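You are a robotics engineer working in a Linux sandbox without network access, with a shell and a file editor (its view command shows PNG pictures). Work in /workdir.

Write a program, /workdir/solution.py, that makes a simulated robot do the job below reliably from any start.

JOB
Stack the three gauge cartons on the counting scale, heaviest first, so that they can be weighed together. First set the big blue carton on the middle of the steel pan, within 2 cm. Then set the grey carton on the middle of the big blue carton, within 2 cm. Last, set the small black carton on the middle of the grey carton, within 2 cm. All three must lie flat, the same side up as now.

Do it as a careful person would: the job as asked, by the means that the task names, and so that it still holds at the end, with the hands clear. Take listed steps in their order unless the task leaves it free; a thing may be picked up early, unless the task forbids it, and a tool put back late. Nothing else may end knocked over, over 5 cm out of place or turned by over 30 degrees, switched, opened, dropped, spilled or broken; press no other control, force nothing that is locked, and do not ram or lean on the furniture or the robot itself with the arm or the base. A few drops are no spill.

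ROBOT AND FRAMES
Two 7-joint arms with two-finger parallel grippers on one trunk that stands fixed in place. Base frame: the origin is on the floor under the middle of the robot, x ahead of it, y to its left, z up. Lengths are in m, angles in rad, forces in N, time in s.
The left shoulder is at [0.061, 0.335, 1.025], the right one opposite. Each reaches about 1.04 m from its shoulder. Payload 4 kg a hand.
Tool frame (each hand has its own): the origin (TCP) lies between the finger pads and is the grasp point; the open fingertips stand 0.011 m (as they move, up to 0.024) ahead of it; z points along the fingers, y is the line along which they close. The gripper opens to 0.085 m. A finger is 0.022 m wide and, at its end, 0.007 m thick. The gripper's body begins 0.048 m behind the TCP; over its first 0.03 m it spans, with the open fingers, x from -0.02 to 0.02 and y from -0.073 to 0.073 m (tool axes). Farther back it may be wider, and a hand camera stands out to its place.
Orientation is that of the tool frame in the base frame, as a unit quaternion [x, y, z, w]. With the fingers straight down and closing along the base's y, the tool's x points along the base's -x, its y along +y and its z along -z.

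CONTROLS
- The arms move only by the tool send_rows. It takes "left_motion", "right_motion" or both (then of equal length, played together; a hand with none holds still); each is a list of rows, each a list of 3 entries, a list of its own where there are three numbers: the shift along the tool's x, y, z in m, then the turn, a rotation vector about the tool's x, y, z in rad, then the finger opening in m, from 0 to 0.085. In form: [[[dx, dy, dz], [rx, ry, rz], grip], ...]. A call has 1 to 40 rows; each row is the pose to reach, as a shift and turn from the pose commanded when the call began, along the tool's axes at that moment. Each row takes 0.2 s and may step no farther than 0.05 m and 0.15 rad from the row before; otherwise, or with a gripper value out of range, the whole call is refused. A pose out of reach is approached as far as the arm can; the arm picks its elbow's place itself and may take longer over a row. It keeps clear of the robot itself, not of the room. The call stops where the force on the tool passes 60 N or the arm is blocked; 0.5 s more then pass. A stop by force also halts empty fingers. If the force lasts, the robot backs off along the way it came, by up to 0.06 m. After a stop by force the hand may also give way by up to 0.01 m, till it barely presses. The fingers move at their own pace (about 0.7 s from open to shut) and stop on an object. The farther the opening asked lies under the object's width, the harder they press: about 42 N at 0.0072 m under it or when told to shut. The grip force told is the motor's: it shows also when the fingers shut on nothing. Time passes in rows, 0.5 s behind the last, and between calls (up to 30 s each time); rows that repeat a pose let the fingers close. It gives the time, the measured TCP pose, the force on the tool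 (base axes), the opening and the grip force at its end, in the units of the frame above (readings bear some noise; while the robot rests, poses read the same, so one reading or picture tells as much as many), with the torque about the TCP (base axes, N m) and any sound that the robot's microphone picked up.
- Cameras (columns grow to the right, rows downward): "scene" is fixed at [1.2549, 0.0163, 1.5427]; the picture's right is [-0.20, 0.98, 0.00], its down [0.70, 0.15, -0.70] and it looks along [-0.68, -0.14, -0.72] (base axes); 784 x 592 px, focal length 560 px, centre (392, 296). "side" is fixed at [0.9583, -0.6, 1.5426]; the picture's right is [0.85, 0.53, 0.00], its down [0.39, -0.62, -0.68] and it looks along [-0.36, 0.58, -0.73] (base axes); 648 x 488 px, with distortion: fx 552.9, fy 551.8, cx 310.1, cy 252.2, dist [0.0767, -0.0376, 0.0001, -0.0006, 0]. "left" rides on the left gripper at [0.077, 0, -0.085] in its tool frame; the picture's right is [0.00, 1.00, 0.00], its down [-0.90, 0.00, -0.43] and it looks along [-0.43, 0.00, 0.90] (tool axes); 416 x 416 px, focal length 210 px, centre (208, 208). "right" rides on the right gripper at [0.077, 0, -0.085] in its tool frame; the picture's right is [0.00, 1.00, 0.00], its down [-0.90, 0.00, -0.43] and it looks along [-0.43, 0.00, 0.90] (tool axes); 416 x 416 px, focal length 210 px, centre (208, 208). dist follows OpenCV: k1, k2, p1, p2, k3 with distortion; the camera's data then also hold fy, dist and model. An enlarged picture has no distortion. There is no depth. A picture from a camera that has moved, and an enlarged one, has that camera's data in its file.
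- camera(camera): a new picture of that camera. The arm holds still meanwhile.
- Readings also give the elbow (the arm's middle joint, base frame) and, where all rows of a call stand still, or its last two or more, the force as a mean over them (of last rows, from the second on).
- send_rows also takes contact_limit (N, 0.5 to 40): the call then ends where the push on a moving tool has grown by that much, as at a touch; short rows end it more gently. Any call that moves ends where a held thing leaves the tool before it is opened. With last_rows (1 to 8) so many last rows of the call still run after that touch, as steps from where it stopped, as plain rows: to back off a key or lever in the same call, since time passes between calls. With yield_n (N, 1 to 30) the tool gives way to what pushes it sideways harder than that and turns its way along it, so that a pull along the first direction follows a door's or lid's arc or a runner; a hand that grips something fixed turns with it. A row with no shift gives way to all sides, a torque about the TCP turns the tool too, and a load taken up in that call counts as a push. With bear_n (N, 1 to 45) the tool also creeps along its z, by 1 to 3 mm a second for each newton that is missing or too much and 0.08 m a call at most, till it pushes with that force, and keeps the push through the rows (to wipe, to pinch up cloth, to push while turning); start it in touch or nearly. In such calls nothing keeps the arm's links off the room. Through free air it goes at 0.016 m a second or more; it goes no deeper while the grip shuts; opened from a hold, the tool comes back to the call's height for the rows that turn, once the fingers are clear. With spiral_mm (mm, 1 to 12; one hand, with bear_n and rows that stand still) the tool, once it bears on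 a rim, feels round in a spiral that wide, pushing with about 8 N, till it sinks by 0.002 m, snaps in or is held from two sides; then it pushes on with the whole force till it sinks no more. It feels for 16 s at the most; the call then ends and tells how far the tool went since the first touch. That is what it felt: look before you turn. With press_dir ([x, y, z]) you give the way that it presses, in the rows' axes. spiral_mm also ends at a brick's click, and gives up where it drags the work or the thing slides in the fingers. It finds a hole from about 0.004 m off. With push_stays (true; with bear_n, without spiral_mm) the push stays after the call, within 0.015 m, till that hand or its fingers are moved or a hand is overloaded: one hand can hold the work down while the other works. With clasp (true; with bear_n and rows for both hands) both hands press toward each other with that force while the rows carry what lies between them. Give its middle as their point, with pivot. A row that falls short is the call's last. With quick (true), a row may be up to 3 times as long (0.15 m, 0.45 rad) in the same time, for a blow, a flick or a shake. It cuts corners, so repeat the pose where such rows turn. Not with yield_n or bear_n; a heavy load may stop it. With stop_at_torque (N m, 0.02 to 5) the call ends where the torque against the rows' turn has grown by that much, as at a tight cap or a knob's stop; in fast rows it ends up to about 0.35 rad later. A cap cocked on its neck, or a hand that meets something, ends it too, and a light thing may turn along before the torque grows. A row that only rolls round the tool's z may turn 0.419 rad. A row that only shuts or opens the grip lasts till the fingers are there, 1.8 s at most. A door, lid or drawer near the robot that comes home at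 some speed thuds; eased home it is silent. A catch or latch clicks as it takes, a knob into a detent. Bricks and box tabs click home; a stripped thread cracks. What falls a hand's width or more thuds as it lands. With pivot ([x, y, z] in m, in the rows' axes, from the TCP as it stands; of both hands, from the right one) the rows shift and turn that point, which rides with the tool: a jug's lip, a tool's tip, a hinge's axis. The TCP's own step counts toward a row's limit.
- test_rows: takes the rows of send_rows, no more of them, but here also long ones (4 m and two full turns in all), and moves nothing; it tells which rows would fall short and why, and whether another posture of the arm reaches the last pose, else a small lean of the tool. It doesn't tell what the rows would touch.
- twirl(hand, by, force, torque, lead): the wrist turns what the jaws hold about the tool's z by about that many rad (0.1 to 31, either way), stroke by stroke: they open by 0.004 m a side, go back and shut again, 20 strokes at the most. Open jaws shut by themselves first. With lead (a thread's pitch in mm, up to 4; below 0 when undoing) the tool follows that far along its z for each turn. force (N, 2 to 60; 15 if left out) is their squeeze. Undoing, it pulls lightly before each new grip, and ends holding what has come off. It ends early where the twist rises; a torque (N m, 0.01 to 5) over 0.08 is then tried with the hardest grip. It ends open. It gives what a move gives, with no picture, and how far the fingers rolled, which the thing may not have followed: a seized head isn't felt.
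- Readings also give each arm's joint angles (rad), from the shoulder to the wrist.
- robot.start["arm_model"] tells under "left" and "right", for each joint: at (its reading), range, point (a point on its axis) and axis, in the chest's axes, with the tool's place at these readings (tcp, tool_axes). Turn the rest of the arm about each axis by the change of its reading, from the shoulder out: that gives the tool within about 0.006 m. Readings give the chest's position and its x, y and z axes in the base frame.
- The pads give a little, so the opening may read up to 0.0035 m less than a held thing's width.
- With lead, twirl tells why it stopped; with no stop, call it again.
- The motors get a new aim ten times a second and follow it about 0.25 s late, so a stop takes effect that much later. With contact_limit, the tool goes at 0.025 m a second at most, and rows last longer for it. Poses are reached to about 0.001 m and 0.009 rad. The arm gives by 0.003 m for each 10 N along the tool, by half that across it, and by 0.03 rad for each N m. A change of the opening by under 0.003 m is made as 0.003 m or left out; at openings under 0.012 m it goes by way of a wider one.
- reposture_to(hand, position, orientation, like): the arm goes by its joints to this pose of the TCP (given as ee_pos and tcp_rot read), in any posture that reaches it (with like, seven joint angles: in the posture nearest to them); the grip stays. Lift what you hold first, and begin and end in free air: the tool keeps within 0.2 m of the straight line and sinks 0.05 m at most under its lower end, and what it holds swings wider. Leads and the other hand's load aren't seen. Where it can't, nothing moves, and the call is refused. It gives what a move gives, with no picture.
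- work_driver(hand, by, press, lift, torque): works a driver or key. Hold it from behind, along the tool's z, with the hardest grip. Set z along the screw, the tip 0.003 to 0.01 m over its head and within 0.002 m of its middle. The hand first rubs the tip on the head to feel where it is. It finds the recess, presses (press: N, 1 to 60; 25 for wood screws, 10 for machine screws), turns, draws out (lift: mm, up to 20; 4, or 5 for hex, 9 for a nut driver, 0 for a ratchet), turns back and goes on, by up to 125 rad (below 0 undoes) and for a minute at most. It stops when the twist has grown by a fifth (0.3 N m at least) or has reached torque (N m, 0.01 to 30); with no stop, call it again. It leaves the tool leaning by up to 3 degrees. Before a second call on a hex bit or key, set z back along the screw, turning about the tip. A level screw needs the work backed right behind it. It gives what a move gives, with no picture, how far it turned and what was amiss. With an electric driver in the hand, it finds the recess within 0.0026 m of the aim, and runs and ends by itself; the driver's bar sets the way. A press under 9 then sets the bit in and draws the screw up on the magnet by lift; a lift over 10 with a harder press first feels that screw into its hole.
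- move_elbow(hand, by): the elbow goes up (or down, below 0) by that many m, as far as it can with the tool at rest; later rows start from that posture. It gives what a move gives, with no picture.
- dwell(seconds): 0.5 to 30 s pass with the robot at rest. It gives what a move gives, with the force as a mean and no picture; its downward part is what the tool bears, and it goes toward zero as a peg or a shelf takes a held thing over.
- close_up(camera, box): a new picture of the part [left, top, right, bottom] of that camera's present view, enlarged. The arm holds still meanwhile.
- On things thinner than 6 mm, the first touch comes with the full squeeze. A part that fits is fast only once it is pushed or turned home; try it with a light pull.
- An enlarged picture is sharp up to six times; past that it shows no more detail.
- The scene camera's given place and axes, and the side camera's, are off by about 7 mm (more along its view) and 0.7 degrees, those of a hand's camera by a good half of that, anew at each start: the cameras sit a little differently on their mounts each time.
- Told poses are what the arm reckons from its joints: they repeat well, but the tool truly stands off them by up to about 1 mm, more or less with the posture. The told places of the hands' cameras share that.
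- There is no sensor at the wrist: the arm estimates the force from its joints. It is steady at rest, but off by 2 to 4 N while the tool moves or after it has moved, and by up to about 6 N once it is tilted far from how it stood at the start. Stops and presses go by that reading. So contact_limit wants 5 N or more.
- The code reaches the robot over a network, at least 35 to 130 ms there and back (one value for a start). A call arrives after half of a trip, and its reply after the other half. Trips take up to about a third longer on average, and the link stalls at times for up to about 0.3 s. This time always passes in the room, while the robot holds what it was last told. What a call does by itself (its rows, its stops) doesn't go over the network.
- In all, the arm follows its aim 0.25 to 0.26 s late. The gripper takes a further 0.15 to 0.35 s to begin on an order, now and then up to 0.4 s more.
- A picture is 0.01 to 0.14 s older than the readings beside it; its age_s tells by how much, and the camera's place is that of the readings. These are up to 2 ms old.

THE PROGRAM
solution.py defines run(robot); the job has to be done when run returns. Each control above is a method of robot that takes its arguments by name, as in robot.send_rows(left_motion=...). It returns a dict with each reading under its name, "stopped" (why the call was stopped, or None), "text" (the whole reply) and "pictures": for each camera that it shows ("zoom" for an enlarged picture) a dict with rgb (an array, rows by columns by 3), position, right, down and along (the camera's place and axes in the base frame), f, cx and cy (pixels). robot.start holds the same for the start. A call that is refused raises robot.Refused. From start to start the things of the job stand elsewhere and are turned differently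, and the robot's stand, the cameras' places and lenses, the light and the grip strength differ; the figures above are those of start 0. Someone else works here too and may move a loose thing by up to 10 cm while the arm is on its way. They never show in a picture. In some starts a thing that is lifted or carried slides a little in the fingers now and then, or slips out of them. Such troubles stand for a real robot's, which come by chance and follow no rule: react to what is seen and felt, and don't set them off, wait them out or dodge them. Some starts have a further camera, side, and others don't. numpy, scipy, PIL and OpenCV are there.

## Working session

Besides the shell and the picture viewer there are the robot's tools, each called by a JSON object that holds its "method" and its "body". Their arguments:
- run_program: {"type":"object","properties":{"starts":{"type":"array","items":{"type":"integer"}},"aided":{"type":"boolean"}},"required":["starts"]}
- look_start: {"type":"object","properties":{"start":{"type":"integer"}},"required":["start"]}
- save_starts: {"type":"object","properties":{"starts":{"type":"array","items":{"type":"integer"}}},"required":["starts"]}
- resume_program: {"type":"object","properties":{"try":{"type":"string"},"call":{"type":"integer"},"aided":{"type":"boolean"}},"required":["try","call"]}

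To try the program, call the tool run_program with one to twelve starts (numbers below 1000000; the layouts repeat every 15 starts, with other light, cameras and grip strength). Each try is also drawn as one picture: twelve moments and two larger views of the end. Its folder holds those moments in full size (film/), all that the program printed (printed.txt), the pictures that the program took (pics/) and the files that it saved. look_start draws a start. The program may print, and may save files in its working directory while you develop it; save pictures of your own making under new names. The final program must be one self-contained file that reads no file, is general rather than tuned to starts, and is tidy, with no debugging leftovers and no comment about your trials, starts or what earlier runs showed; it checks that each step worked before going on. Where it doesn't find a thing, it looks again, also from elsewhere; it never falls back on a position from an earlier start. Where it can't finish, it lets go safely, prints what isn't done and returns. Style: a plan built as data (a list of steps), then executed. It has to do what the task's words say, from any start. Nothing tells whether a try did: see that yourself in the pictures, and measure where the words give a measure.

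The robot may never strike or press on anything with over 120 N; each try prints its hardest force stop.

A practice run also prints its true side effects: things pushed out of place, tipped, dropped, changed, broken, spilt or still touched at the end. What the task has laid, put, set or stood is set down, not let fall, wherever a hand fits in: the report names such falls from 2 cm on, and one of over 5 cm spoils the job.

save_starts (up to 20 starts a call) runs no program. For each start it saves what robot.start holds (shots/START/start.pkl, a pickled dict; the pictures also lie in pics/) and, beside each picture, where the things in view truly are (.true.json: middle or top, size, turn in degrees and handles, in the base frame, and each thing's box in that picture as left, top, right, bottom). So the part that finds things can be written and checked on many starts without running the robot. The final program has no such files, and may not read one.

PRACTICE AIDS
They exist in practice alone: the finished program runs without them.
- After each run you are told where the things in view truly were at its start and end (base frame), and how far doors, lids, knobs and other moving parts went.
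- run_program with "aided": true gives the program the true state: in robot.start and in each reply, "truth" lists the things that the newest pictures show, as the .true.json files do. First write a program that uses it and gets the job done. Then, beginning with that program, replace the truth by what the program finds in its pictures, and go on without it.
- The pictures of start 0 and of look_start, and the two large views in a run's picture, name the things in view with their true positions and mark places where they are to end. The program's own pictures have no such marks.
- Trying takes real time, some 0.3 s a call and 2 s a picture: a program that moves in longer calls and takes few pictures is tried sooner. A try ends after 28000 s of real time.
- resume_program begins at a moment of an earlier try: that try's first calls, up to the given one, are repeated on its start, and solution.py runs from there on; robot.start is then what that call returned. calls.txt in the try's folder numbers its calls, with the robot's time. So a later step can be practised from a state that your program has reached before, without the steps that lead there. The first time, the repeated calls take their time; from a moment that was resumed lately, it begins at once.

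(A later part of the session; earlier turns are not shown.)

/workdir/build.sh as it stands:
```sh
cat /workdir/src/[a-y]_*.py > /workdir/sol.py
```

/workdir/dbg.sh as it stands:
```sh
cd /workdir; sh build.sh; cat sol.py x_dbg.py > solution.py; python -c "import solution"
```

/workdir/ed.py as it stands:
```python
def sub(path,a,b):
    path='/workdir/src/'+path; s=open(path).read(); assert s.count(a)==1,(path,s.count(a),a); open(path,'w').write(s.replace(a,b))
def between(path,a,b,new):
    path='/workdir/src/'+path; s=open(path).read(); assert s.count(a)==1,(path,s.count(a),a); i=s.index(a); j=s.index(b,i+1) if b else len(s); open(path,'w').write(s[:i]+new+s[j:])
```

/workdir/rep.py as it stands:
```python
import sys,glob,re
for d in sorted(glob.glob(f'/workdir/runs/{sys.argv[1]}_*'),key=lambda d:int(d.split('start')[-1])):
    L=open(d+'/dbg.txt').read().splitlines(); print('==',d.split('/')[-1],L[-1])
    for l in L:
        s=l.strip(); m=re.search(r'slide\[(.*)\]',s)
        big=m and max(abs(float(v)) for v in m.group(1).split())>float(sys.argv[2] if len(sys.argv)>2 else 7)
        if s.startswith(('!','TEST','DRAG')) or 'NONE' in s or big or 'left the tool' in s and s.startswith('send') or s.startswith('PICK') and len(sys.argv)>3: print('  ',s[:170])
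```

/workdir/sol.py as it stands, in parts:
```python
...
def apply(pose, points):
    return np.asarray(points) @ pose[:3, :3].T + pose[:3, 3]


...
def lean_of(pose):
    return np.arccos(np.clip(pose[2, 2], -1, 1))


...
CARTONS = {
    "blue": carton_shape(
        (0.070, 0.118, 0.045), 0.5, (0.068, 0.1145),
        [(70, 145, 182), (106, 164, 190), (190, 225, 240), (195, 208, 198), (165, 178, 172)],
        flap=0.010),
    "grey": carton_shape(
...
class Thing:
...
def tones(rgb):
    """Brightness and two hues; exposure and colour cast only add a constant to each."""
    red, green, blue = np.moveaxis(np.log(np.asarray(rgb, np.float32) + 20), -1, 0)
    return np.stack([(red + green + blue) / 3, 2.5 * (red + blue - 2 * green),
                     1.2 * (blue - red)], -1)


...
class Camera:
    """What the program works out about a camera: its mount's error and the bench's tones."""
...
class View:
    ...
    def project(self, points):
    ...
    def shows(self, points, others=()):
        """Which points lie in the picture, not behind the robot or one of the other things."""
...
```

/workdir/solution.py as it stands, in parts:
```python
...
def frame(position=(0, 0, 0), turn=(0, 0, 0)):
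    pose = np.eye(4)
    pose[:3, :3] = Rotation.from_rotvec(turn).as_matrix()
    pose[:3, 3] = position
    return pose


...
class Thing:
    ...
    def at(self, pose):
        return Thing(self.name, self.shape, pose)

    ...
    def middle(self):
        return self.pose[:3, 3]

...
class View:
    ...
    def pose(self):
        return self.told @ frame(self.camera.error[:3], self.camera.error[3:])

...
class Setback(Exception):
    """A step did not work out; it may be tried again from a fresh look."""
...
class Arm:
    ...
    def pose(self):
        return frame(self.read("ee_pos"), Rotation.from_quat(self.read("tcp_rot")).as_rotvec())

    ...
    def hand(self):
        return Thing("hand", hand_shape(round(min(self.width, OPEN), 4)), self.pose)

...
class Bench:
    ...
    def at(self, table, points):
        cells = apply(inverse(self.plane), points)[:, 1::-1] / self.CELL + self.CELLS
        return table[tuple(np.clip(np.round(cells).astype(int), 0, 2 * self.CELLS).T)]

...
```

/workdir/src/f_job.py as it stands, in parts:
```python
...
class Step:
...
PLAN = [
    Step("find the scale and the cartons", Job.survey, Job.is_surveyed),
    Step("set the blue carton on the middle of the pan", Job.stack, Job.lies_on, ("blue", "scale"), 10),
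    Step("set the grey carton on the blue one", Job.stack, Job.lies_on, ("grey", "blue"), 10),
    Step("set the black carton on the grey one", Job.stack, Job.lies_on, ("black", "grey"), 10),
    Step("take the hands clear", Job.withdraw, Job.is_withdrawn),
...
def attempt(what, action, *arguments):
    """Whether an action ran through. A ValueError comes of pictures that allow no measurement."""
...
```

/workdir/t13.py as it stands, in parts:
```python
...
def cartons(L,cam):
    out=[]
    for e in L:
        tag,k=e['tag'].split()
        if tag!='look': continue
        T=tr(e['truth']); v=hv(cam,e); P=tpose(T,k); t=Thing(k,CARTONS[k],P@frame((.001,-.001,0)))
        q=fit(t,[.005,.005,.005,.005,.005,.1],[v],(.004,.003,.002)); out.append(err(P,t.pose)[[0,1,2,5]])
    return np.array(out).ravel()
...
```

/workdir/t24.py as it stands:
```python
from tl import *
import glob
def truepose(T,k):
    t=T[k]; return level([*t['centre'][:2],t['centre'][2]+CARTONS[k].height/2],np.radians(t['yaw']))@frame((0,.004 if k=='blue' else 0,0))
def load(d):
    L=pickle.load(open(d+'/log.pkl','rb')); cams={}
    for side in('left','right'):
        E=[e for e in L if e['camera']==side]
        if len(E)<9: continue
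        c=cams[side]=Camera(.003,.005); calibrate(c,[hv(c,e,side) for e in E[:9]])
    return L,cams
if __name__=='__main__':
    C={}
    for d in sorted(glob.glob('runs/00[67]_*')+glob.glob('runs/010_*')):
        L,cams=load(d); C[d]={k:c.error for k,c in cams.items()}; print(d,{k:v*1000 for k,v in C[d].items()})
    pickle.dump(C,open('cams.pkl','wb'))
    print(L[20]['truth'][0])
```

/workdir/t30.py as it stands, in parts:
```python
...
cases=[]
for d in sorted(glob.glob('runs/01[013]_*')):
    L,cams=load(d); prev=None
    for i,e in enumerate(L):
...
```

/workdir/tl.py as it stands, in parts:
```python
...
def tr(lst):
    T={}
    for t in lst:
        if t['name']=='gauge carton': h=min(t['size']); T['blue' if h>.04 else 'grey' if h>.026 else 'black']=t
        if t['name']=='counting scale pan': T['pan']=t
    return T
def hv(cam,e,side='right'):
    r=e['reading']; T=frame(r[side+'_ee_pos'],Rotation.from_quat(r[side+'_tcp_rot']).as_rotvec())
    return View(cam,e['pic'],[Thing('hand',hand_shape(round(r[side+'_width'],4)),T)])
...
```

{"method": "run_program", "body": {"starts": [106,136,151,110,116,107,111,119,22,13], "aided": true}}

```text
start 106: the program ran to its end; ended at 219 s after 128 calls; force stops 0; side effects: none; picture: runs/015_start106/film.png
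truly, at the start (base frame, m): gauge carton middle [0.374, -0.367, 0.822], turned -90.0 degrees; counting scale pan top [0.67, -0.53, 0.888], turned -90.0 degrees; gauge carton middle [0.376, -0.44, 0.817], turned -90.0 degrees; gauge carton middle [0.566, -0.719, 0.809], turned -90.0 degrees; counting scale tare button middle [0.463, -0.44, 0.847], slid to -0.0 (shut 0.0, open 0.003); counting scale one piece button middle [0.463, -0.51, 0.847], slid to -0.0 (shut 0.0, open 0.003); counting scale power switch middle [0.455, -0.61, 0.845], turned to 0.0 degrees (shut 0.0, open 70.0)
truly, at the end (base frame, m): gauge carton middle [0.664, -0.531, 0.909], turned -90.0 degrees; gauge carton middle [0.668, -0.532, 0.949], turned -90.0 degrees; gauge carton middle [0.666, -0.533, 0.975], turned -91.0 degrees; counting scale tare button middle [0.463, -0.44, 0.847], slid to -0.0 (shut 0.0, open 0.003); counting scale one piece button middle [0.463, -0.51, 0.847], slid to -0.0 (shut 0.0, open 0.003); counting scale power switch middle [0.455, -0.61, 0.845], turned to 0.0 degrees (shut 0.0, open 70.0)
truly, parts that move: counting scale tare button slides from 0 (shut) to 3 (open) mm: -0 at the start, -0 to -0 on the way, -0 at the end; counting scale one piece button slides from 0 (shut) to 3 (open) mm: -0 at the start, -0 to -0 on the way, -0 at the end; counting scale power switch turns from 0 (shut) to 70 (open) degrees: 0 at the start, 0 to 0 on the way, 0 at the end; scale pan slides from -2 (shut) to 6 (open) mm: -0 at the start, -0 to 1.7 on the way, 1.2 at the end; first sorting bench top drawer slides from 0 (shut) to 380 (open) mm: 0 at the start, 0 to 0 on the way, 0 at the end; first sorting bench middle drawer slides from 0 (shut) to 380 (open) mm: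 0 at the start, 0 to 0 on the way, 0 at the end

start 136: the program ran to its end; ended at 234 s after 128 calls; force stops 0; side effects: none; picture: runs/015_start136/film.png
truly, at the start (base frame, m): gauge carton middle [0.374, -0.367, 0.822], turned -90.0 degrees; counting scale pan top [0.67, -0.53, 0.888], turned -90.0 degrees; gauge carton middle [0.376, -0.44, 0.817], turned -90.0 degrees; gauge carton middle [0.566, -0.719, 0.809], turned -90.0 degrees; counting scale tare button middle [0.463, -0.44, 0.847], slid to -0.0 (shut 0.0, open 0.003); counting scale one piece button middle [0.463, -0.51, 0.847], slid to -0.0 (shut 0.0, open 0.003); counting scale power switch middle [0.455, -0.61, 0.845], turned to 0.0 degrees (shut 0.0, open 70.0); scale pan middle [0.67, -0.53, 0.883], slid to -0.0 (shut -0.002, open 0.006)
truly, at the end (base frame, m): gauge carton middle [0.664, -0.531, 0.909], turned -90.0 degrees; gauge carton middle [0.67, -0.533, 0.949], turned -90.0 degrees; gauge carton middle [0.669, -0.533, 0.975], turned -90.0 degrees; counting scale tare button middle [0.463, -0.44, 0.847], slid to -0.0 (shut 0.0, open 0.003); counting scale one piece button middle [0.463, -0.51, 0.847], slid to -0.0 (shut 0.0, open 0.003); counting scale power switch middle [0.455, -0.61, 0.845], turned to 0.0 degrees (shut 0.0, open 70.0)
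truly, parts that move: counting scale tare button slides from 0 (shut) to 3 (open) mm: -0 at the start, -0 to -0 on the way, -0 at the end; counting scale one piece button slides from 0 (shut) to 3 (open) mm: -0 at the start, -0 to -0 on the way, -0 at the end; counting scale power switch turns from 0 (shut) to 70 (open) degrees: 0 at the start, 0 to 0 on the way, 0 at the end; scale pan slides from -2 (shut) to 6 (open) mm: -0 at the start, -0 to 1.7 on the way, 1.2 at the end; first sorting bench top drawer slides from 0 (shut) to 380 (open) mm: 0 at the start, 0 to 0 on the way, 0 at the end; first sorting bench middle drawer slides from 0 (shut) to 380 (open) mm: 0 at the start, 0 to 0 on the way, 0 at the end; sorter power switch turns from 0 (shut) to 70 (open) degrees: 0 at the start, 0 to 0 on the way, 0 at the end

start 151: the program ran to its end; ended at 210 s after 126 calls; force stops 0; side effects: none; picture: runs/015_start151/film.png
truly, at the start (base frame, m): gauge carton middle [0.374, -0.367, 0.822], turned -90.0 degrees; counting scale pan top [0.67, -0.53, 0.888], turned -90.0 degrees; gauge carton middle [0.376, -0.44, 0.817], turned -90.0 degrees; gauge carton middle [0.566, -0.719, 0.809], turned -90.0 degrees; counting scale tare button middle [0.463, -0.44, 0.847], slid to -0.0 (shut 0.0, open 0.003); counting scale one piece button middle [0.463, -0.51, 0.847], slid to -0.0 (shut 0.0, open 0.003); counting scale power switch middle [0.455, -0.61, 0.845], turned to 0.0 degrees (shut 0.0, open 70.0)
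truly, at the end (base frame, m): gauge carton middle [0.665, -0.529, 0.909], turned -90.0 degrees; gauge carton middle [0.673, -0.529, 0.949], turned -88.0 degrees; gauge carton middle [0.673, -0.533, 0.975], turned -89.0 degrees; counting scale tare button middle [0.463, -0.44, 0.847], slid to -0.0 (shut 0.0, open 0.003); counting scale one piece button middle [0.463, -0.51, 0.847], slid to -0.0 (shut 0.0, open 0.003); counting scale power switch middle [0.455, -0.61, 0.845], turned to 0.0 degrees (shut 0.0, open 70.0)
truly, parts that move: counting scale tare button slides from 0 (shut) to 3 (open) mm: -0 at the start, -0 to -0 on the way, -0 at the end; counting scale one piece button slides from 0 (shut) to 3 (open) mm: -0 at the start, -0 to -0 on the way, -0 at the end; counting scale power switch turns from 0 (shut) to 70 (open) degrees: 0 at the start, 0 to 0 on the way, 0 at the end; scale pan slides from -2 (shut) to 6 (open) mm: -0 at the start, -0 to 1.7 on the way, 1.2 at the end; first sorting bench top drawer slides from 0 (shut) to 380 (open) mm: 0 at the start, 0 to 0 on the way, 0 at the end; first sorting bench middle drawer slides from 0 (shut) to 380 (open) mm: 0 at the start, 0 to 0 on the way, 0 at the end

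start 110: the program ran to its end; ended at 225 s after 134 calls; force stops 0; side effects: none; picture: runs/015_start110/film.png
truly, at the start (base frame, m): gauge carton middle [0.664, 0.115, 0.824], turned -45.0 degrees; counting scale pan top [0.884, 0.064, 0.888], turned -45.0 degrees; gauge carton middle [0.661, -0.159, 0.817], turned -45.0 degrees; gauge carton middle [0.782, -0.195, 0.809], turned -45.0 degrees; counting scale tare button middle [0.674, -0.019, 0.847], slid to -0.0 (shut 0.0, open 0.003); counting scale one piece button middle [0.723, -0.068, 0.847], slid to -0.0 (shut 0.0, open 0.003)
truly, at the end (base frame, m): gauge carton middle [0.881, 0.061, 0.909], turned -55.0 degrees; counting scale pan top [0.884, 0.064, 0.887], turned -45.0 degrees; gauge carton middle [0.886, 0.063, 0.949], turned -55.0 degrees; gauge carton middle [0.884, 0.064, 0.975], turned -54.0 degrees
truly, parts that move: counting scale tare button slides from 0 (shut) to 3 (open) mm: -0 at the start, -0 to -0 on the way, -0 at the end; counting scale one piece button slides from 0 (shut) to 3 (open) mm: -0 at the start, -0 to -0 on the way, -0 at the end; counting scale power switch turns from 0 (shut) to 70 (open) degrees: 0 at the start, 0 to 0 on the way, 0 at the end; scale pan slides from -2 (shut) to 6 (open) mm: -0 at the start, -0 to 1.6 on the way, 1.2 at the end; first sorting bench top drawer slides from 0 (shut) to 380 (open) mm: 0 at the start, 0 to 0 on the way, 0 at the end; first sorting bench middle drawer slides from 0 (shut) to 380 (open) mm: 0 at the start, 0 to 0 on the way, 0 at the end
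set the black carton on the grey one: the black carton is no longer where it was

start 116: the program ran to its end; ended at 211 s after 129 calls; force stops 0; side effects: none; picture: runs/015_start116/film.png
truly, at the start (base frame, m): gauge carton middle [0.537, -0.086, 0.822], turned -45.0 degrees; counting scale pan top [0.813, 0.064, 0.888], turned -45.0 degrees; gauge carton middle [0.542, -0.198, 0.817], turned -45.0 degrees; gauge carton middle [0.779, -0.21, 0.811], turned -45.0 degrees; counting scale tare button middle [0.603, -0.019, 0.847], slid to -0.0 (shut 0.0, open 0.003); counting scale one piece button middle [0.653, -0.069, 0.847], slid to -0.0 (shut 0.0, open 0.003); counting scale power switch middle [0.718, -0.145, 0.845], turned to 0.0 degrees (shut 0.0, open 70.0)
truly, at the end (base frame, m): gauge carton middle [0.811, 0.059, 0.909], turned -44.0 degrees; counting scale pan top [0.813, 0.064, 0.887], turned -45.0 degrees; gauge carton middle [0.817, 0.063, 0.949], turned -46.0 degrees; gauge carton middle [0.818, 0.062, 0.975], turned -46.0 degrees
truly, parts that move: counting scale tare button slides from 0 (shut) to 3 (open) mm: -0 at the start, -0 to -0 on the way, -0 at the end; counting scale one piece button slides from 0 (shut) to 3 (open) mm: -0 at the start, -0 to -0 on the way, -0 at the end; counting scale power switch turns from 0 (shut) to 70 (open) degrees: 0 at the start, 0 to 0 on the way, 0 at the end; scale pan slides from -2 (shut) to 6 (open) mm: -0 at the start, -0 to 1.6 on the way, 1.2 at the end; first sorting bench top drawer slides from 0 (shut) to 380 (open) mm: 0 at the start, 0 to 0 on the way, 0 at the end; first sorting bench middle drawer slides from 0 (shut) to 380 (open) mm: 0 at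 the start, 0 to 0 on the way, 0 at the end

start 107: the program ran to its end; ended at 223 s after 129 calls; force stops 0; side effects: none; picture: runs/015_start107/film.png
truly, at the start (base frame, m): gauge carton middle [0.448, -0.098, 0.822], turned -45.0 degrees; counting scale pan top [0.778, 0.099, 0.888], turned -45.0 degrees; gauge carton middle [0.532, -0.155, 0.817], turned -45.0 degrees; gauge carton middle [0.731, -0.239, 0.809], turned -45.0 degrees; counting scale tare button middle [0.568, 0.016, 0.847], slid to -0.0 (shut 0.0, open 0.003); counting scale one piece button middle [0.617, -0.033, 0.847], slid to -0.0 (shut 0.0, open 0.003); counting scale power switch middle [0.682, -0.109, 0.845], turned to 0.0 degrees (shut 0.0, open 70.0); scale pan middle [0.778, 0.099, 0.883], slid to -0.0 (shut -0.002, open 0.006)
truly, at the end (base frame, m): gauge carton middle [0.775, 0.095, 0.909], turned -44.0 degrees; counting scale pan top [0.778, 0.099, 0.887], turned -45.0 degrees; gauge carton middle [0.779, 0.097, 0.949], turned -44.0 degrees; gauge carton middle [0.781, 0.094, 0.975], turned -45.0 degrees
truly, parts that move: counting scale tare button slides from 0 (shut) to 3 (open) mm: -0 at the start, -0 to -0 on the way, -0 at the end; counting scale one piece button slides from 0 (shut) to 3 (open) mm: -0 at the start, -0 to -0 on the way, -0 at the end; counting scale power switch turns from 0 (shut) to 70 (open) degrees: 0 at the start, 0 to 0 on the way, 0 at the end; scale pan slides from -2 (shut) to 6 (open) mm: -0 at the start, -0 to 1.4 on the way, 1.2 at the end; first sorting bench top drawer slides from 0 (shut) to 380 (open) mm: 0 at the start, 0 to 0 on the way, 0 at the end
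set the grey carton on the blue one: the grey carton is no longer where it was

start 111: the program ran to its end; ended at 249 s after 147 calls; force stops 0; side effects: none; picture: runs/015_start111/film.png
truly, at the start (base frame, m): gauge carton middle [0.505, -0.027, 0.822], turned -45.0 degrees; counting scale pan top [0.848, 0.099, 0.888], turned -45.0 degrees; gauge carton middle [0.646, -0.114, 0.817], turned -45.0 degrees; gauge carton middle [0.677, -0.196, 0.809], turned -45.0 degrees; counting scale tare button middle [0.639, 0.017, 0.847], slid to -0.0 (shut 0.0, open 0.003); counting scale one piece button middle [0.688, -0.033, 0.847], slid to -0.0 (shut 0.0, open 0.003); counting scale power switch middle [0.753, -0.109, 0.845], turned to 0.0 degrees (shut 0.0, open 70.0); large hex nut middle [0.819, -0.29, 0.812], turned -70.0 degrees
truly, at the end (base frame, m): gauge carton middle [0.844, 0.096, 0.909], turned -59.0 degrees; counting scale pan top [0.848, 0.099, 0.887], turned -45.0 degrees; gauge carton middle [0.846, 0.098, 0.949], turned -60.0 degrees; gauge carton middle [0.844, 0.099, 0.975], turned -59.0 degrees
truly, parts that move: counting scale tare button slides from 0 (shut) to 3 (open) mm: -0 at the start, -0 to -0 on the way, -0 at the end; counting scale one piece button slides from 0 (shut) to 3 (open) mm: -0 at the start, -0 to -0 on the way, -0 at the end; counting scale power switch turns from 0 (shut) to 70 (open) degrees: 0 at the start, 0 to 0 on the way, 0 at the end; scale pan slides from -2 (shut) to 6 (open) mm: -0 at the start, -0 to 1.6 on the way, 1.2 at the end; first sorting bench top drawer slides from 0 (shut) to 380 (open) mm: 0 at the start, 0 to 0 on the way, 0 at the end

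start 119: the program ran to its end; ended at 221 s after 136 calls; force stops 0; side effects: none; picture: runs/015_start119/film.png
truly, at the start (base frame, m): gauge carton middle [0.6, -0.174, 0.822], turned -45.0 degrees; counting scale pan top [0.884, 0.064, 0.888], turned -45.0 degrees; gauge carton middle [0.658, -0.219, 0.817], turned -45.0 degrees; gauge carton middle [0.798, -0.296, 0.809], turned -45.0 degrees; counting scale tare button middle [0.674, -0.019, 0.847], slid to -0.0 (shut 0.0, open 0.003); counting scale one piece button middle [0.723, -0.069, 0.847], slid to -0.0 (shut 0.0, open 0.003); counting scale power switch middle [0.788, -0.145, 0.845], turned to 0.0 degrees (shut 0.0, open 70.0); scale pan middle [0.884, 0.064, 0.883], slid to -0.0 (shut -0.002, open 0.006)
truly, at the end (base frame, m): gauge carton middle [0.878, 0.06, 0.909], turned -55.0 degrees; counting scale pan top [0.884, 0.064, 0.887], turned -45.0 degrees; gauge carton middle [0.883, 0.061, 0.949], turned -54.0 degrees; gauge carton middle [0.883, 0.061, 0.975], turned -54.0 degrees
truly, parts that move: counting scale tare button slides from 0 (shut) to 3 (open) mm: -0 at the start, -0 to -0 on the way, -0 at the end; counting scale one piece button slides from 0 (shut) to 3 (open) mm: -0 at the start, -0 to -0 on the way, -0 at the end; counting scale power switch turns from 0 (shut) to 70 (open) degrees: 0 at the start, 0 to 0 on the way, 0 at the end; scale pan slides from -2 (shut) to 6 (open) mm: -0 at the start, -0 to 1.6 on the way, 1.2 at the end; first sorting bench top drawer slides from 0 (shut) to 380 (open) mm: 0 at the start, 0 to 0 on the way, 0 at the end; first sorting bench middle drawer slides from 0 (shut) to 380 (open) mm: 0 at the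 start, 0 to 0 on the way, 0 at the end

start 22: the program ran to its end; ended at 268 s after 163 calls; force stops 0; side effects: none; picture: runs/015_start22/film.png
truly, at the start (base frame, m): gauge carton middle [0.619, 0.049, 0.822], turned -45.0 degrees; counting scale pan top [0.919, 0.099, 0.888], turned -45.0 degrees; gauge carton middle [0.66, -0.07, 0.817], turned -45.0 degrees; gauge carton middle [0.791, -0.237, 0.809], turned -45.0 degrees; counting scale tare button middle [0.709, 0.017, 0.847], slid to -0.0 (shut 0.0, open 0.003); counting scale one piece button middle [0.759, -0.033, 0.847], slid to -0.0 (shut 0.0, open 0.003)
truly, at the end (base frame, m): gauge carton middle [0.916, 0.097, 0.909], turned -86.0 degrees; counting scale pan top [0.919, 0.099, 0.887], turned -45.0 degrees; gauge carton middle [0.921, 0.096, 0.949], turned -85.0 degrees; gauge carton middle [0.919, 0.096, 0.975], turned -75.0 degrees
truly, parts that move: counting scale tare button slides from 0 (shut) to 3 (open) mm: -0 at the start, -0 to -0 on the way, -0 at the end; counting scale one piece button slides from 0 (shut) to 3 (open) mm: -0 at the start, -0 to -0 on the way, -0 at the end; counting scale power switch turns from 0 (shut) to 70 (open) degrees: 0 at the start, 0 to 0 on the way, 0 at the end; scale pan slides from -2 (shut) to 6 (open) mm: -0 at the start, -0 to 1.7 on the way, 1.2 at the end; first sorting bench top drawer slides from 0 (shut) to 380 (open) mm: 0 at the start, 0 to 0 on the way, 0 at the end; first sorting bench middle drawer slides from 0 (shut) to 380 (open) mm: 0 at the start, 0 to 0 on the way, 0 at the end
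set the grey carton on the blue one: the left arm did not arrive (stopped in row 6 (left hand): the held thing left the tool; the commanded pose is now the measured one)

start 13: the program ran to its end; ended at 289 s after 193 calls; force stops 0; side effects: none; picture: runs/015_start13/film.png
truly, at the start (base frame, m): gauge carton middle [0.544, 0.01, 0.822], turned -45.0 degrees; counting scale pan top [0.849, 0.099, 0.888], turned -45.0 degrees; gauge carton middle [0.644, -0.073, 0.817], turned -45.0 degrees; gauge carton middle [0.682, -0.228, 0.809], turned -45.0 degrees; counting scale one piece button middle [0.688, -0.033, 0.847], slid to -0.0 (shut 0.0, open 0.003); counting scale power switch middle [0.753, -0.11, 0.845], turned to 0.0 degrees (shut 0.0, open 70.0); counting scale tare button middle [0.639, 0.016, 0.847], slid to -0.0 (shut 0.0, open 0.003); large hex nut middle [0.781, -0.253, 0.812], turned -70.0 degrees; large hex nut middle [0.818, -0.287, 0.812], turned -62.0 degrees; large hex nut middle [0.829, -0.202, 0.812], turned -63.0 degrees
truly, at the end (base frame, m): gauge carton middle [0.843, 0.097, 0.909], turned -59.0 degrees; counting scale pan top [0.849, 0.099, 0.887], turned -45.0 degrees; gauge carton middle [0.846, 0.099, 0.949], turned -60.0 degrees; gauge carton middle [0.843, 0.099, 0.975], turned -62.0 degrees
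truly, parts that move: counting scale one piece button slides from 0 (shut) to 3 (open) mm: -0 at the start, -0 to -0 on the way, -0 at the end; counting scale power switch turns from 0 (shut) to 70 (open) degrees: 0 at the start, 0 to 0 on the way, 0 at the end; counting scale tare button slides from 0 (shut) to 3 (open) mm: -0 at the start, -0 to -0 on the way, -0 at the end; scale pan slides from -2 (shut) to 6 (open) mm: -0 at the start, -0 to 1.6 on the way, 1.2 at the end; first sorting bench top drawer slides from 0 (shut) to 380 (open) mm: 0 at the start, 0 to 0 on the way, 0 at the end; first sorting bench middle drawer slides from 0 (shut) to 380 (open) mm: 0 at the start, 0 to 0 on the way, 0 at the end
set the blue carton on the middle of the pan: the left arm did not arrive (stopped in row 4 (left hand): the held thing left the tool; the commanded pose is now the measured one)
set the blue carton on the middle of the pan: the left arm did not arrive (stopped in row 6 (left hand): the held thing left the tool; the commanded pose is now the measured one)
set the black carton on the grey one: the right arm did not arrive (stopped in row 6 (right hand): the held thing left the tool; the commanded pose is now the measured one)
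```

```bash
cd /workdir; grep -h -A7 "^DRAG" runs/015_*/dbg.txt | grep -E "DRAG|measure|!" | cut -c1-110; python rep.py 015 14 | grep -v "left the tool\|^==\|DRAG" | cut -c1-150; grep -h "feel_down" runs/015_*/dbg.txt | awk '{print $2, int($3+0.5)}' | sort | uniq -c | tr '\n' ';'
```

```text
DRAG black right [-12.2 -27.4   0. ] cpu53
  measure black [ 565.4 -719.3  817.2] yaw-91 err[ 0.3 -0.6 -0.8] tilt 0/0
DRAG blue right [-71.6 -54.5   0. ] cpu41
DRAG black right [-38.7 -10.3   0. ] cpu47
  measure black [ 781.6 -211.8  822.4] yaw-43 err[3.1 0.5 2.4] tilt 2/0
DRAG black right [-15.5 -25.7   0. ] cpu50
  measure black [ 566.6 -719.8  817.3] yaw-91 err[ 0.8  0.6 -0.7] tilt 0/0
DRAG black right [-17.9 -24.1   0. ] cpu50
  measure black [ 566.9 -719.4  817.1] yaw-91 err[ 0.4  0.9 -0.9] tilt 0/0
   measure black NONE
   measure grey NONE
   !pick: the grey carton is no longer where it was
   measure grey NONE
   measure blue NONE
   measure black NONE
   !pick: the black carton is no longer where it was
   measure black NONE
   measure black NONE
   measure_held black NONE
   measure_held black NONE
   TEST right hand would fall short: row 3, 4, 5 (row 3: joint 1 at its end (1 is at the shoulder); short by 0.013 m and 0.017 rad; another posture of
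     28 False 0;      7 False 1;      1 True 12;      7 True 14;     13 True 15;      4 True 16;      3 True 18;      1 True 19;      1 True 20;      1 True 21;      2 True 7;      2 True 8;      1 True 9;
```

```bash
cd /workdir; python - <<'E'
from ed import *
between('f_job.py','def attempt(','def run(robot)','''def attempt(what, action, *arguments):
    """Whether an action ran through. No fault may end the program with a carton in the hand."""
    try:
        action(*arguments)
    except Exception as trouble:
        print(f"{what}: {trouble}")
        return False
    return True


''')
E
cat > x_inj.py <<'E'


# ---- fault injection (development only)
_run2=run
def run(robot):
    done=set(); saved={n:getattr(Job,n) for n in('put_down','check_support','wide_views','inspect','fixed_views','stack')}
    def once(k):
        if k in done: return False
        done.add(k); print('INJECT',k); return True
    def put_down(s,goal):
        on=goal[2,3]>s.scene.scale.middle[2]
        if on and s.held.name=='blue' and once('blue off'): goal=goal@frame((.02,-.015,0))
        if on and s.held.name=='black' and once('black off'): goal=goal@frame((.004,.016,0))
        return saved['put_down'](s,goal)
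    def check_support(s,b,g):
        saved['check_support'](s,b,g)
        if once('support'): raise Setback('injected')
    def wide_views(s):
        for i,v in enumerate(saved['wide_views'](s)):
            if i>=len(s.fixed): yield v
    def inspect(s,p):
        r=saved['inspect'](s,p)
        if r: s.scene.cartons.pop('black',None); s.scene.cartons.pop('blue',None)
        return r
    def fixed_views(s): return [] if 'blue off' not in done else saved['fixed_views'](s)
    def stack(s,name,sup):
        if name=='black' and once('blue seems off'):
            c=s.scene.cartons['blue']; s.scene.cartons['blue']=c.at(c.pose@frame((0,.016,0))); return
        return saved['stack'](s,name,sup)
    for n in saved: setattr(Job,n,locals()[n])
    keep=list(PLAN); PLAN[:]=[Step(p.what,stack if p.do is saved['stack'] else p.do,p.is_done,p.arguments,p.tries) for p in PLAN]
    try: _run2(robot)
    finally:
        PLAN[:]=keep
        for n,o in saved.items(): setattr(Job,n,o)
E
sh dbg.sh; cat x_inj.py >> solution.py; python -c "import solution"
```

```text
(no output)
```

{"method": "run_program", "body": {"starts": [0,1,7,9], "aided": true}}

```text
start 0: the program ran to its end; ended at 412 s after 297 calls; force stops 0; side effects: none; picture: runs/016_start0/film.png
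truly, at the start (base frame, m): gauge carton middle [0.525, -0.097, 0.822], turned -45.0 degrees; counting scale pan top [0.849, 0.029, 0.888], turned -45.0 degrees; gauge carton middle [0.632, -0.181, 0.817], turned -45.0 degrees; gauge carton middle [0.701, -0.372, 0.809], turned -45.0 degrees; counting scale tare button middle [0.639, -0.054, 0.847], slid to -0.0 (shut 0.0, open 0.003); counting scale one piece button middle [0.688, -0.104, 0.847], slid to -0.0 (shut 0.0, open 0.003)
truly, at the end (base frame, m): gauge carton middle [0.846, 0.025, 0.909], turned -46.0 degrees; counting scale pan top [0.849, 0.029, 0.887], turned -45.0 degrees; gauge carton middle [0.852, 0.027, 0.949], turned -47.0 degrees; gauge carton middle [0.853, 0.026, 0.975], turned -47.0 degrees
truly, parts that move: counting scale tare button slides from 0 (shut) to 3 (open) mm: -0 at the start, -0 to -0 on the way, -0 at the end; counting scale one piece button slides from 0 (shut) to 3 (open) mm: -0 at the start, -0 to -0 on the way, -0 at the end; counting scale power switch turns from 0 (shut) to 70 (open) degrees: 0 at the start, 0 to 0 on the way, 0 at the end; scale pan slides from -2 (shut) to 6 (open) mm: -0 at the start, -0 to 1.7 on the way, 1.2 at the end; first sorting bench top drawer slides from 0 (shut) to 380 (open) mm: 0 at the start, 0 to 0 on the way, 0 at the end
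set the blue carton on the middle of the pan: the right arm did not arrive (stopped in row 4 (right hand): the held thing left the tool; the commanded pose is now the measured one)
INJECT blue off
set the grey carton on the blue one: the right arm did not arrive (stopped in row 6 (right hand): the held thing left the tool; the commanded pose is now the measured one)
set the grey carton on the blue one: the right arm did not arrive (stopped in row 6 (right hand): the held thing left the tool; the commanded pose is now the measured one)
INJECT support
set the grey carton on the blue one: injected
INJECT blue seems off
set the blue carton on the middle of the pan: the right arm did not arrive (stopped in row 11 (right hand): the held thing left the tool; the commanded pose is now the measured one)
INJECT black off

start 1: the program ran to its end; ended at 559 s after 352 calls; force stops 0; side effects: none; picture: runs/016_start1/film.png
truly, at the start (base frame, m): gauge carton middle [0.374, -0.367, 0.822], turned -90.0 degrees; counting scale pan top [0.67, -0.53, 0.888], turned -90.0 degrees; gauge carton middle [0.376, -0.44, 0.817], turned -90.0 degrees; gauge carton middle [0.566, -0.719, 0.809], turned -90.0 degrees; counting scale tare button middle [0.463, -0.44, 0.847], slid to -0.0 (shut 0.0, open 0.003); counting scale one piece button middle [0.463, -0.51, 0.847], slid to -0.0 (shut 0.0, open 0.003); counting scale power switch middle [0.455, -0.61, 0.845], turned to 0.0 degrees (shut 0.0, open 70.0)
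truly, at the end (base frame, m): gauge carton middle [0.664, -0.531, 0.909], turned -90.0 degrees; counting scale pan top [0.67, -0.53, 0.887], turned -90.0 degrees; gauge carton middle [0.677, -0.532, 0.949], turned 90.0 degrees; gauge carton middle [0.677, -0.534, 0.975], turned -91.0 degrees; counting scale tare button middle [0.463, -0.44, 0.847], slid to -0.0 (shut 0.0, open 0.003); counting scale one piece button middle [0.463, -0.51, 0.847], slid to -0.0 (shut 0.0, open 0.003); counting scale power switch middle [0.455, -0.61, 0.845], turned to 0.0 degrees (shut 0.0, open 70.0)
truly, parts that move: counting scale tare button slides from 0 (shut) to 3 (open) mm: -0 at the start, -0 to -0 on the way, -0 at the end; counting scale one piece button slides from 0 (shut) to 3 (open) mm: -0 at the start, -0 to -0 on the way, -0 at the end; counting scale power switch turns from 0 (shut) to 70 (open) degrees: 0 at the start, 0 to 0 on the way, 0 at the end; scale pan slides from -2 (shut) to 6 (open) mm: -0 at the start, -0 to 1.7 on the way, 1.2 at the end; first sorting bench top drawer slides from 0 (shut) to 380 (open) mm: 0 at the start, 0 to 0 on the way, 0 at the end; first sorting bench middle drawer slides from 0 (shut) to 380 (open) mm: 0 at the start, 0 to 0 on the way, 0 at the end
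set the blue carton on the middle of the pan: the blue carton is no longer where it was
set the blue carton on the middle of the pan: the arm cannot carry the blue carton with this grasp
INJECT blue off
set the grey carton on the blue one: the right arm did not arrive (stopped in row 7 (right hand): the held thing left the tool; the commanded pose is now the measured one)
INJECT support
set the grey carton on the blue one: injected
INJECT blue seems off
set the grey carton on the blue one: the arm cannot carry the grey carton with this grasp
set the grey carton on the blue one: the right arm did not arrive (stopped in row 5 (right hand): the held thing left the tool; the commanded pose is now the measured one)
set the black carton on the grey one: the right arm did not arrive (stopped in row 5 (right hand): the held thing left the tool; the commanded pose is now the measured one)
INJECT black off

start 7: the program ran to its end; ended at 502 s after 324 calls; force stops 0; side effects: none; picture: runs/016_start7/film.png
truly, at the start (base frame, m): gauge carton middle [0.619, 0.049, 0.822], turned -45.0 degrees; counting scale pan top [0.919, 0.099, 0.888], turned -45.0 degrees; gauge carton middle [0.66, -0.071, 0.817], turned -45.0 degrees; gauge carton middle [0.791, -0.238, 0.809], turned -45.0 degrees
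truly, at the end (base frame, m): gauge carton middle [0.915, 0.099, 0.909], turned -90.0 degrees; gauge carton middle [0.92, 0.098, 0.949], turned -89.0 degrees; gauge carton middle [0.919, 0.097, 0.975], turned -89.0 degrees
truly, parts that move: counting scale tare button slides from 0 (shut) to 3 (open) mm: -0 at the start, -0 to -0 on the way, -0 at the end; counting scale one piece button slides from 0 (shut) to 3 (open) mm: -0 at the start, -0 to -0 on the way, -0 at the end; counting scale power switch turns from 0 (shut) to 70 (open) degrees: 0 at the start, 0 to 0 on the way, 0 at the end; scale pan slides from -2 (shut) to 6 (open) mm: -0 at the start, -0 to 1.6 on the way, 1.2 at the end; first sorting bench top drawer slides from 0 (shut) to 380 (open) mm: 0 at the start, 0 to 0 on the way, 0 at the end
INJECT blue off
INJECT support
set the grey carton on the blue one: injected
INJECT blue seems off
set the black carton on the grey one: the black carton is no longer where it was
INJECT black off

start 9: the program ran to its end; ended at 541 s after 351 calls; force stops 0; side effects: none; picture: runs/016_start9/film.png
truly, at the start (base frame, m): gauge carton middle [0.518, 0.023, 0.822], turned -45.0 degrees; counting scale pan top [0.848, 0.099, 0.888], turned -45.0 degrees; gauge carton middle [0.699, -0.169, 0.817], turned -45.0 degrees; gauge carton middle [0.744, -0.216, 0.809], turned -45.0 degrees; counting scale tare button middle [0.639, 0.017, 0.847], slid to -0.0 (shut 0.0, open 0.003); counting scale one piece button middle [0.688, -0.033, 0.847], slid to -0.0 (shut 0.0, open 0.003); counting scale power switch middle [0.753, -0.109, 0.845], turned to 0.0 degrees (shut 0.0, open 70.0)
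truly, at the end (base frame, m): gauge carton middle [0.843, 0.097, 0.909], turned -54.0 degrees; counting scale pan top [0.848, 0.099, 0.887], turned -45.0 degrees; gauge carton middle [0.846, 0.1, 0.949], turned -54.0 degrees; gauge carton middle [0.846, 0.096, 0.975], turned -54.0 degrees
truly, parts that move: counting scale tare button slides from 0 (shut) to 3 (open) mm: -0 at the start, -0 to -0 on the way, -0 at the end; counting scale one piece button slides from 0 (shut) to 3 (open) mm: -0 at the start, -0 to -0 on the way, -0 at the end; counting scale power switch turns from 0 (shut) to 70 (open) degrees: 0 at the start, 0 to 0 on the way, 0 at the end; scale pan slides from -2 (shut) to 6 (open) mm: -0 at the start, -0 to 1.7 on the way, 1.2 at the end; first sorting bench top drawer slides from 0 (shut) to 380 (open) mm: 0 at the start, 0 to 0 on the way, 0 at the end
set the blue carton on the middle of the pan: the blue carton is no longer where it was
set the blue carton on the middle of the pan: the left arm did not arrive (stopped in row 4 (left hand): the held thing left the tool; the commanded pose is now the measured one)
INJECT blue off
set the grey carton on the blue one: the right arm did not arrive (stopped in row 6 (right hand): the held thing left the tool; the commanded pose is now the measured one)
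INJECT support
set the grey carton on the blue one: injected
INJECT blue seems off
set the grey carton on the blue one: the right arm did not arrive (stopped in row 6 (right hand): the held thing left the tool; the commanded pose is now the measured one)
INJECT black off
```

```bash
cd /workdir; grep -B7 -A16 "send.*row 11 .*left the tool" runs/016_start0/dbg.txt | cut -c1-135; echo ......; tac runs/016_start1/dbg.txt | awk '/^PICK grey/{print; exit} {print}' | tac | grep -E "PICK|measure|PUT|feel" | head -12 | cut -c1-150
```

```text
  feel_down False -1.7
    pic#46 right
  measure grey [849.3  28.9 969.3] yaw-46 err[ 1.  -0.6  3.3] tilt 0/0
    send r t271 [846.2  26.1 965.8] w 0.0496 g 23.8 f [-0.9, 0.1, -1.0] 
    send r t273 [ 846.2   26.1 1000. ] w 0.0496 g 23.9 f [-1.7, 1.5, -2.3] 
    send r t274 [846.3  25.9 999.7] w 0.0496 g 23.8 f [-1.9, 1.3, -2.2] 
PUT_DOWN [509.6 -99.8 836.2] cpu50
    send r t277 [602.1 -63.7 974.2] w 0.0452 g 0.1 f [-2.4, 1.3, 0.9] stopped in row 11 (right hand): the held thing left the tool; the
  !move: the right arm did not arrive (stopped in row 11 (right hand): the held thing left the tool; the commanded pose is now the meas
  !put_down: the right arm did not arrive (stopped in row 11 (right hand): the held thing left the tool; the commanded pose is now the 
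RECOVER  cpu51
FIND blue cpu51
    pic#47 right
  measure blue [849.9  27.7 935.3] yaw-45 err[0.8 0.6 2.8] tilt 0/0
FIND grey cpu51
    pic#48 right
  measure grey NONE
  measure grey [654.8 -51.7 906.5] yaw-73 err[ 0.3 -1.1  2.5] tilt 0/1
    pic#49 right
  measure grey [656.1 -51.4 905.3] yaw-73 err[0.3 0.5 1.3] tilt 0/1
  measure blue [849.9  27.  935.3] yaw-47 err[1.3 0.2 2.8] tilt 0/0
PICK grey right tilt40 [ 0.  -6.1  3.2] w2.89 open0.065 out[0. 0. 0.] goal[849.9  27.  969.3] cpu53
    pic#50 right
  measure grey [655.6 -51.9 905.8] yaw-73 err[0.8 0.2 1.8] tilt 0/3
......
PICK grey right tilt-8 [ 0.   1.1 -2.6] w2.95 open0.065 out[0. 0. 0.] goal[ 669.2 -531.5  966.2] cpu63
  measure grey [ 337.6 -457.6  833.3] yaw36 err[-0.6 -0.3 -0.7] tilt 0/0
  feel_down False -0.5
  measure grey [ 337.6 -457.8  833.3] yaw36 err[-0.8 -0.4 -0.7] tilt 0/0
  measure_held grey [ 491.6 -491.6  983.7] yaw90 err[  3.4  10.4 -17.5] tilt 1/7 slide[  3.1  11.8 -21.2   6.6  -0.    0.5]
  measure blue [ 668.5 -532.6  932.2] yaw-91 err[ 1.5  0.6 -0.3] tilt 0/0
PUT_DOWN [ 669.2 -531.5  966.2] cpu66
  measure_held grey [ 667.3 -528.6  989.3] yaw90 err[  3.5   9.8 -15.7] tilt 1/6 slide[  3.   11.  -20.2   6.4  -0.    0.6]
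  feel_down True 21.3
  measure grey [ 676.4 -532.   966.2] yaw89 err[-0.   0.6  0.2] tilt 0/0
  measure black [ 566.3 -719.7  817.2] yaw-90 err[ 0.7  0.3 -0.8] tilt 0/0
  measure black [ 566.3 -719.8  817.1] yaw-91 err[ 0.8  0.3 -0.9] tilt 0/0
```

```bash
cd /workdir; sed -i "s/runs\/01\[013\]_\*/runs\/01[013456]_*/; s/    L,cams=load(d); prev=None/    L=pickle.load(open(d+'\/log.pkl','rb')); cams={s:Camera(.003,.005) for s in('left','right')}; cams.update({} if '016' in d else load(d)[1]); prev=None/" t30.py; python t30.py; cat > t35.py <<'E'
from t24 import *
def toolpose(e):
    r=e['reading']; s=e['camera']; return frame(r[s+'_ee_pos'],Rotation.from_quat(r[s+'_tcp_rot']).as_rotvec())
def detail(view):
    b=view.tones[...,0]; h=cv2.GaussianBlur(b,(0,0),.8)-cv2.GaussianBlur(b,(0,0),3)
    return np.clip(128+h/np.sqrt(cv2.GaussianBlur(h*h,(0,0),8)+.01**2)*40,0,255).astype(np.uint8)
def top_points(c):
    x0,x1,y0,y1,_=c.shape.patches[0]
    return np.stack(np.meshgrid(np.linspace(.7*x0,.7*x1,5),np.linspace(.85*y0,.85*y1,14),[0]),-1).reshape(-1,3)
def lk(c0,v0,c,v):
    P=top_points(c); P=P[v0.shows(apply(c0.pose,P))&v.shows(apply(c.pose,P))]
    a,b=detail(v0),detail(v); p0=(v0.project(apply(c0.pose,P))-.5).astype(np.float32)
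    p1,st,_=cv2.calcOpticalFlowPyrLK(a,b,p0,None,winSize=(21,21),maxLevel=2)
    def res(x): return np.r_[(v.project(apply(c.pose@frame(x[:3]*.005,(x[3]*.1,0,x[4]*.02)),P))-.5-p1).ravel(),.3*x]
    x=least_squares(res,np.zeros(5),loss='cauchy').x; r=np.linalg.norm(res(x)[:-5].reshape(-1,2),axis=1)
    return c.pose@frame(x[:3]*.005,(x[3]*.1,0,x[4]*.02)),(r<1.5).mean(),len(P)
if __name__=='__main__':
  R=[]
  for d,i,k,ce,e,prev,hold in pickle.load(open('held.pkl','rb')):
    cam=Camera(.003,.005); cam.error=ce; v=hv(cam,e,e['camera']); v0=hv(cam,prev,e['camera']); c=Thing(k,CARTONS[k],toolpose(e)@hold); t=tr(e['truth'])[k]
    er=lambda P:(apply(P,(0,-.004 if k=='blue' else 0,-c.shape.height/2))-t['centre'])@P[:3,:3]*1000
    P,share,n=lk(c.at(toolpose(prev)@hold),v0,c,v)
    R.append((d[5:],i,k,round(share,2),er(c.pose),er(P),t['tilt'],round(np.degrees(lean_of(P))),n))
  for k in CARTONS:
    for j,n in enumerate(('none','lk')):
        E=np.array([r[4+j] for r in R if r[2]==k]); print(k,n,len(E),'mean',E.mean(0),'sd',E.std(0),'max',abs(E).max(0))
  print(np.percentile([r[3] for r in R],[0,1,5,25,50])*100)
  for r in R:
    if abs(r[5]).max()>4.5 or abs(r[4]).max()>9 or r[3]<.5 or abs(r[6]-r[7])>3: print(*r)
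E
python t35.py
```

```text
319
blue none 68 mean [-1.2 -0.3  1.1] sd [1.5 0.9 2.2] max [4.1 2.6 8.5]
blue lk 68 mean [-0.1  0.  -1. ] sd [0.7 0.7 0.6] max [2.  1.9 2.4]
grey none 129 mean [-0.4 -0.1  1.3] sd [1.4 0.7 2.7] max [ 3.5  1.8 11.2]
grey lk 129 mean [-0.1  0.1 -0.6] sd [0.6 0.6 0.6] max [2.4 1.8 2.3]
black none 122 mean [-0.3 -0.2  2.2] sd [1.4 0.6 3.6] max [ 3.8  1.3 13.5]
black lk 122 mean [-0.1  0.2 -0. ] sd [0.7 1.1 1.6] max [ 2.1  8.7 12.1]
[19.  40.4 57.  71.  78. ]
011_start22 37 black 0.19 [-0.1  0.6 11.5] [-0.7  6.1 12.1] 7 17 70
011_start22 38 black 0.21 [-0.4  1.2 12.1] [-0.1  8.7 12. ] 6 23 70
013_start106 32 grey 0.55 [-2.5  1.5 10.9] [-2.4  0.3 -0.4] 3 4 60
013_start106 33 grey 0.57 [-2.   1.8 11.2] [-1.5  1.  -0.3] 3 4 60
014_start116 34 black 0.7 [-2.7 -1.3 13.2] [-1.7 -0.9  1.1] 0 1 70
014_start116 35 black 0.74 [-2.9 -0.9 13.5] [-2.  -0.4  1.1] 0 1 70
014_start119 34 black 0.66 [-3.5  0.  10.7] [-1.6  0.4  0.2] 3 4 70
014_start119 35 black 0.66 [-3.8 -0.4 10.7] [-1.7  0.5  0.3] 3 4 70
014_start142 35 black 0.38 [ 0.4 -0.2  2.9] [ 0.3 -0.4  0.2] 3 2 65
014_start142 36 black 0.4 [ 0.8 -0.1  2.2] [ 0.1 -0.2 -0. ] 2 2 65
014_start142 37 black 0.42 [ 0.1 -1.   3.5] [ 0.3 -0.1  0.2] 23 24 65
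016_start0 61 black 0.76 [-0.5  0.8 12.2] [-0.1  0.4 -0.1] 3 2 70
016_start0 62 black 0.74 [-0.4  1.  12.1] [-0.1  0.6 -0.2] 3 1 70
```

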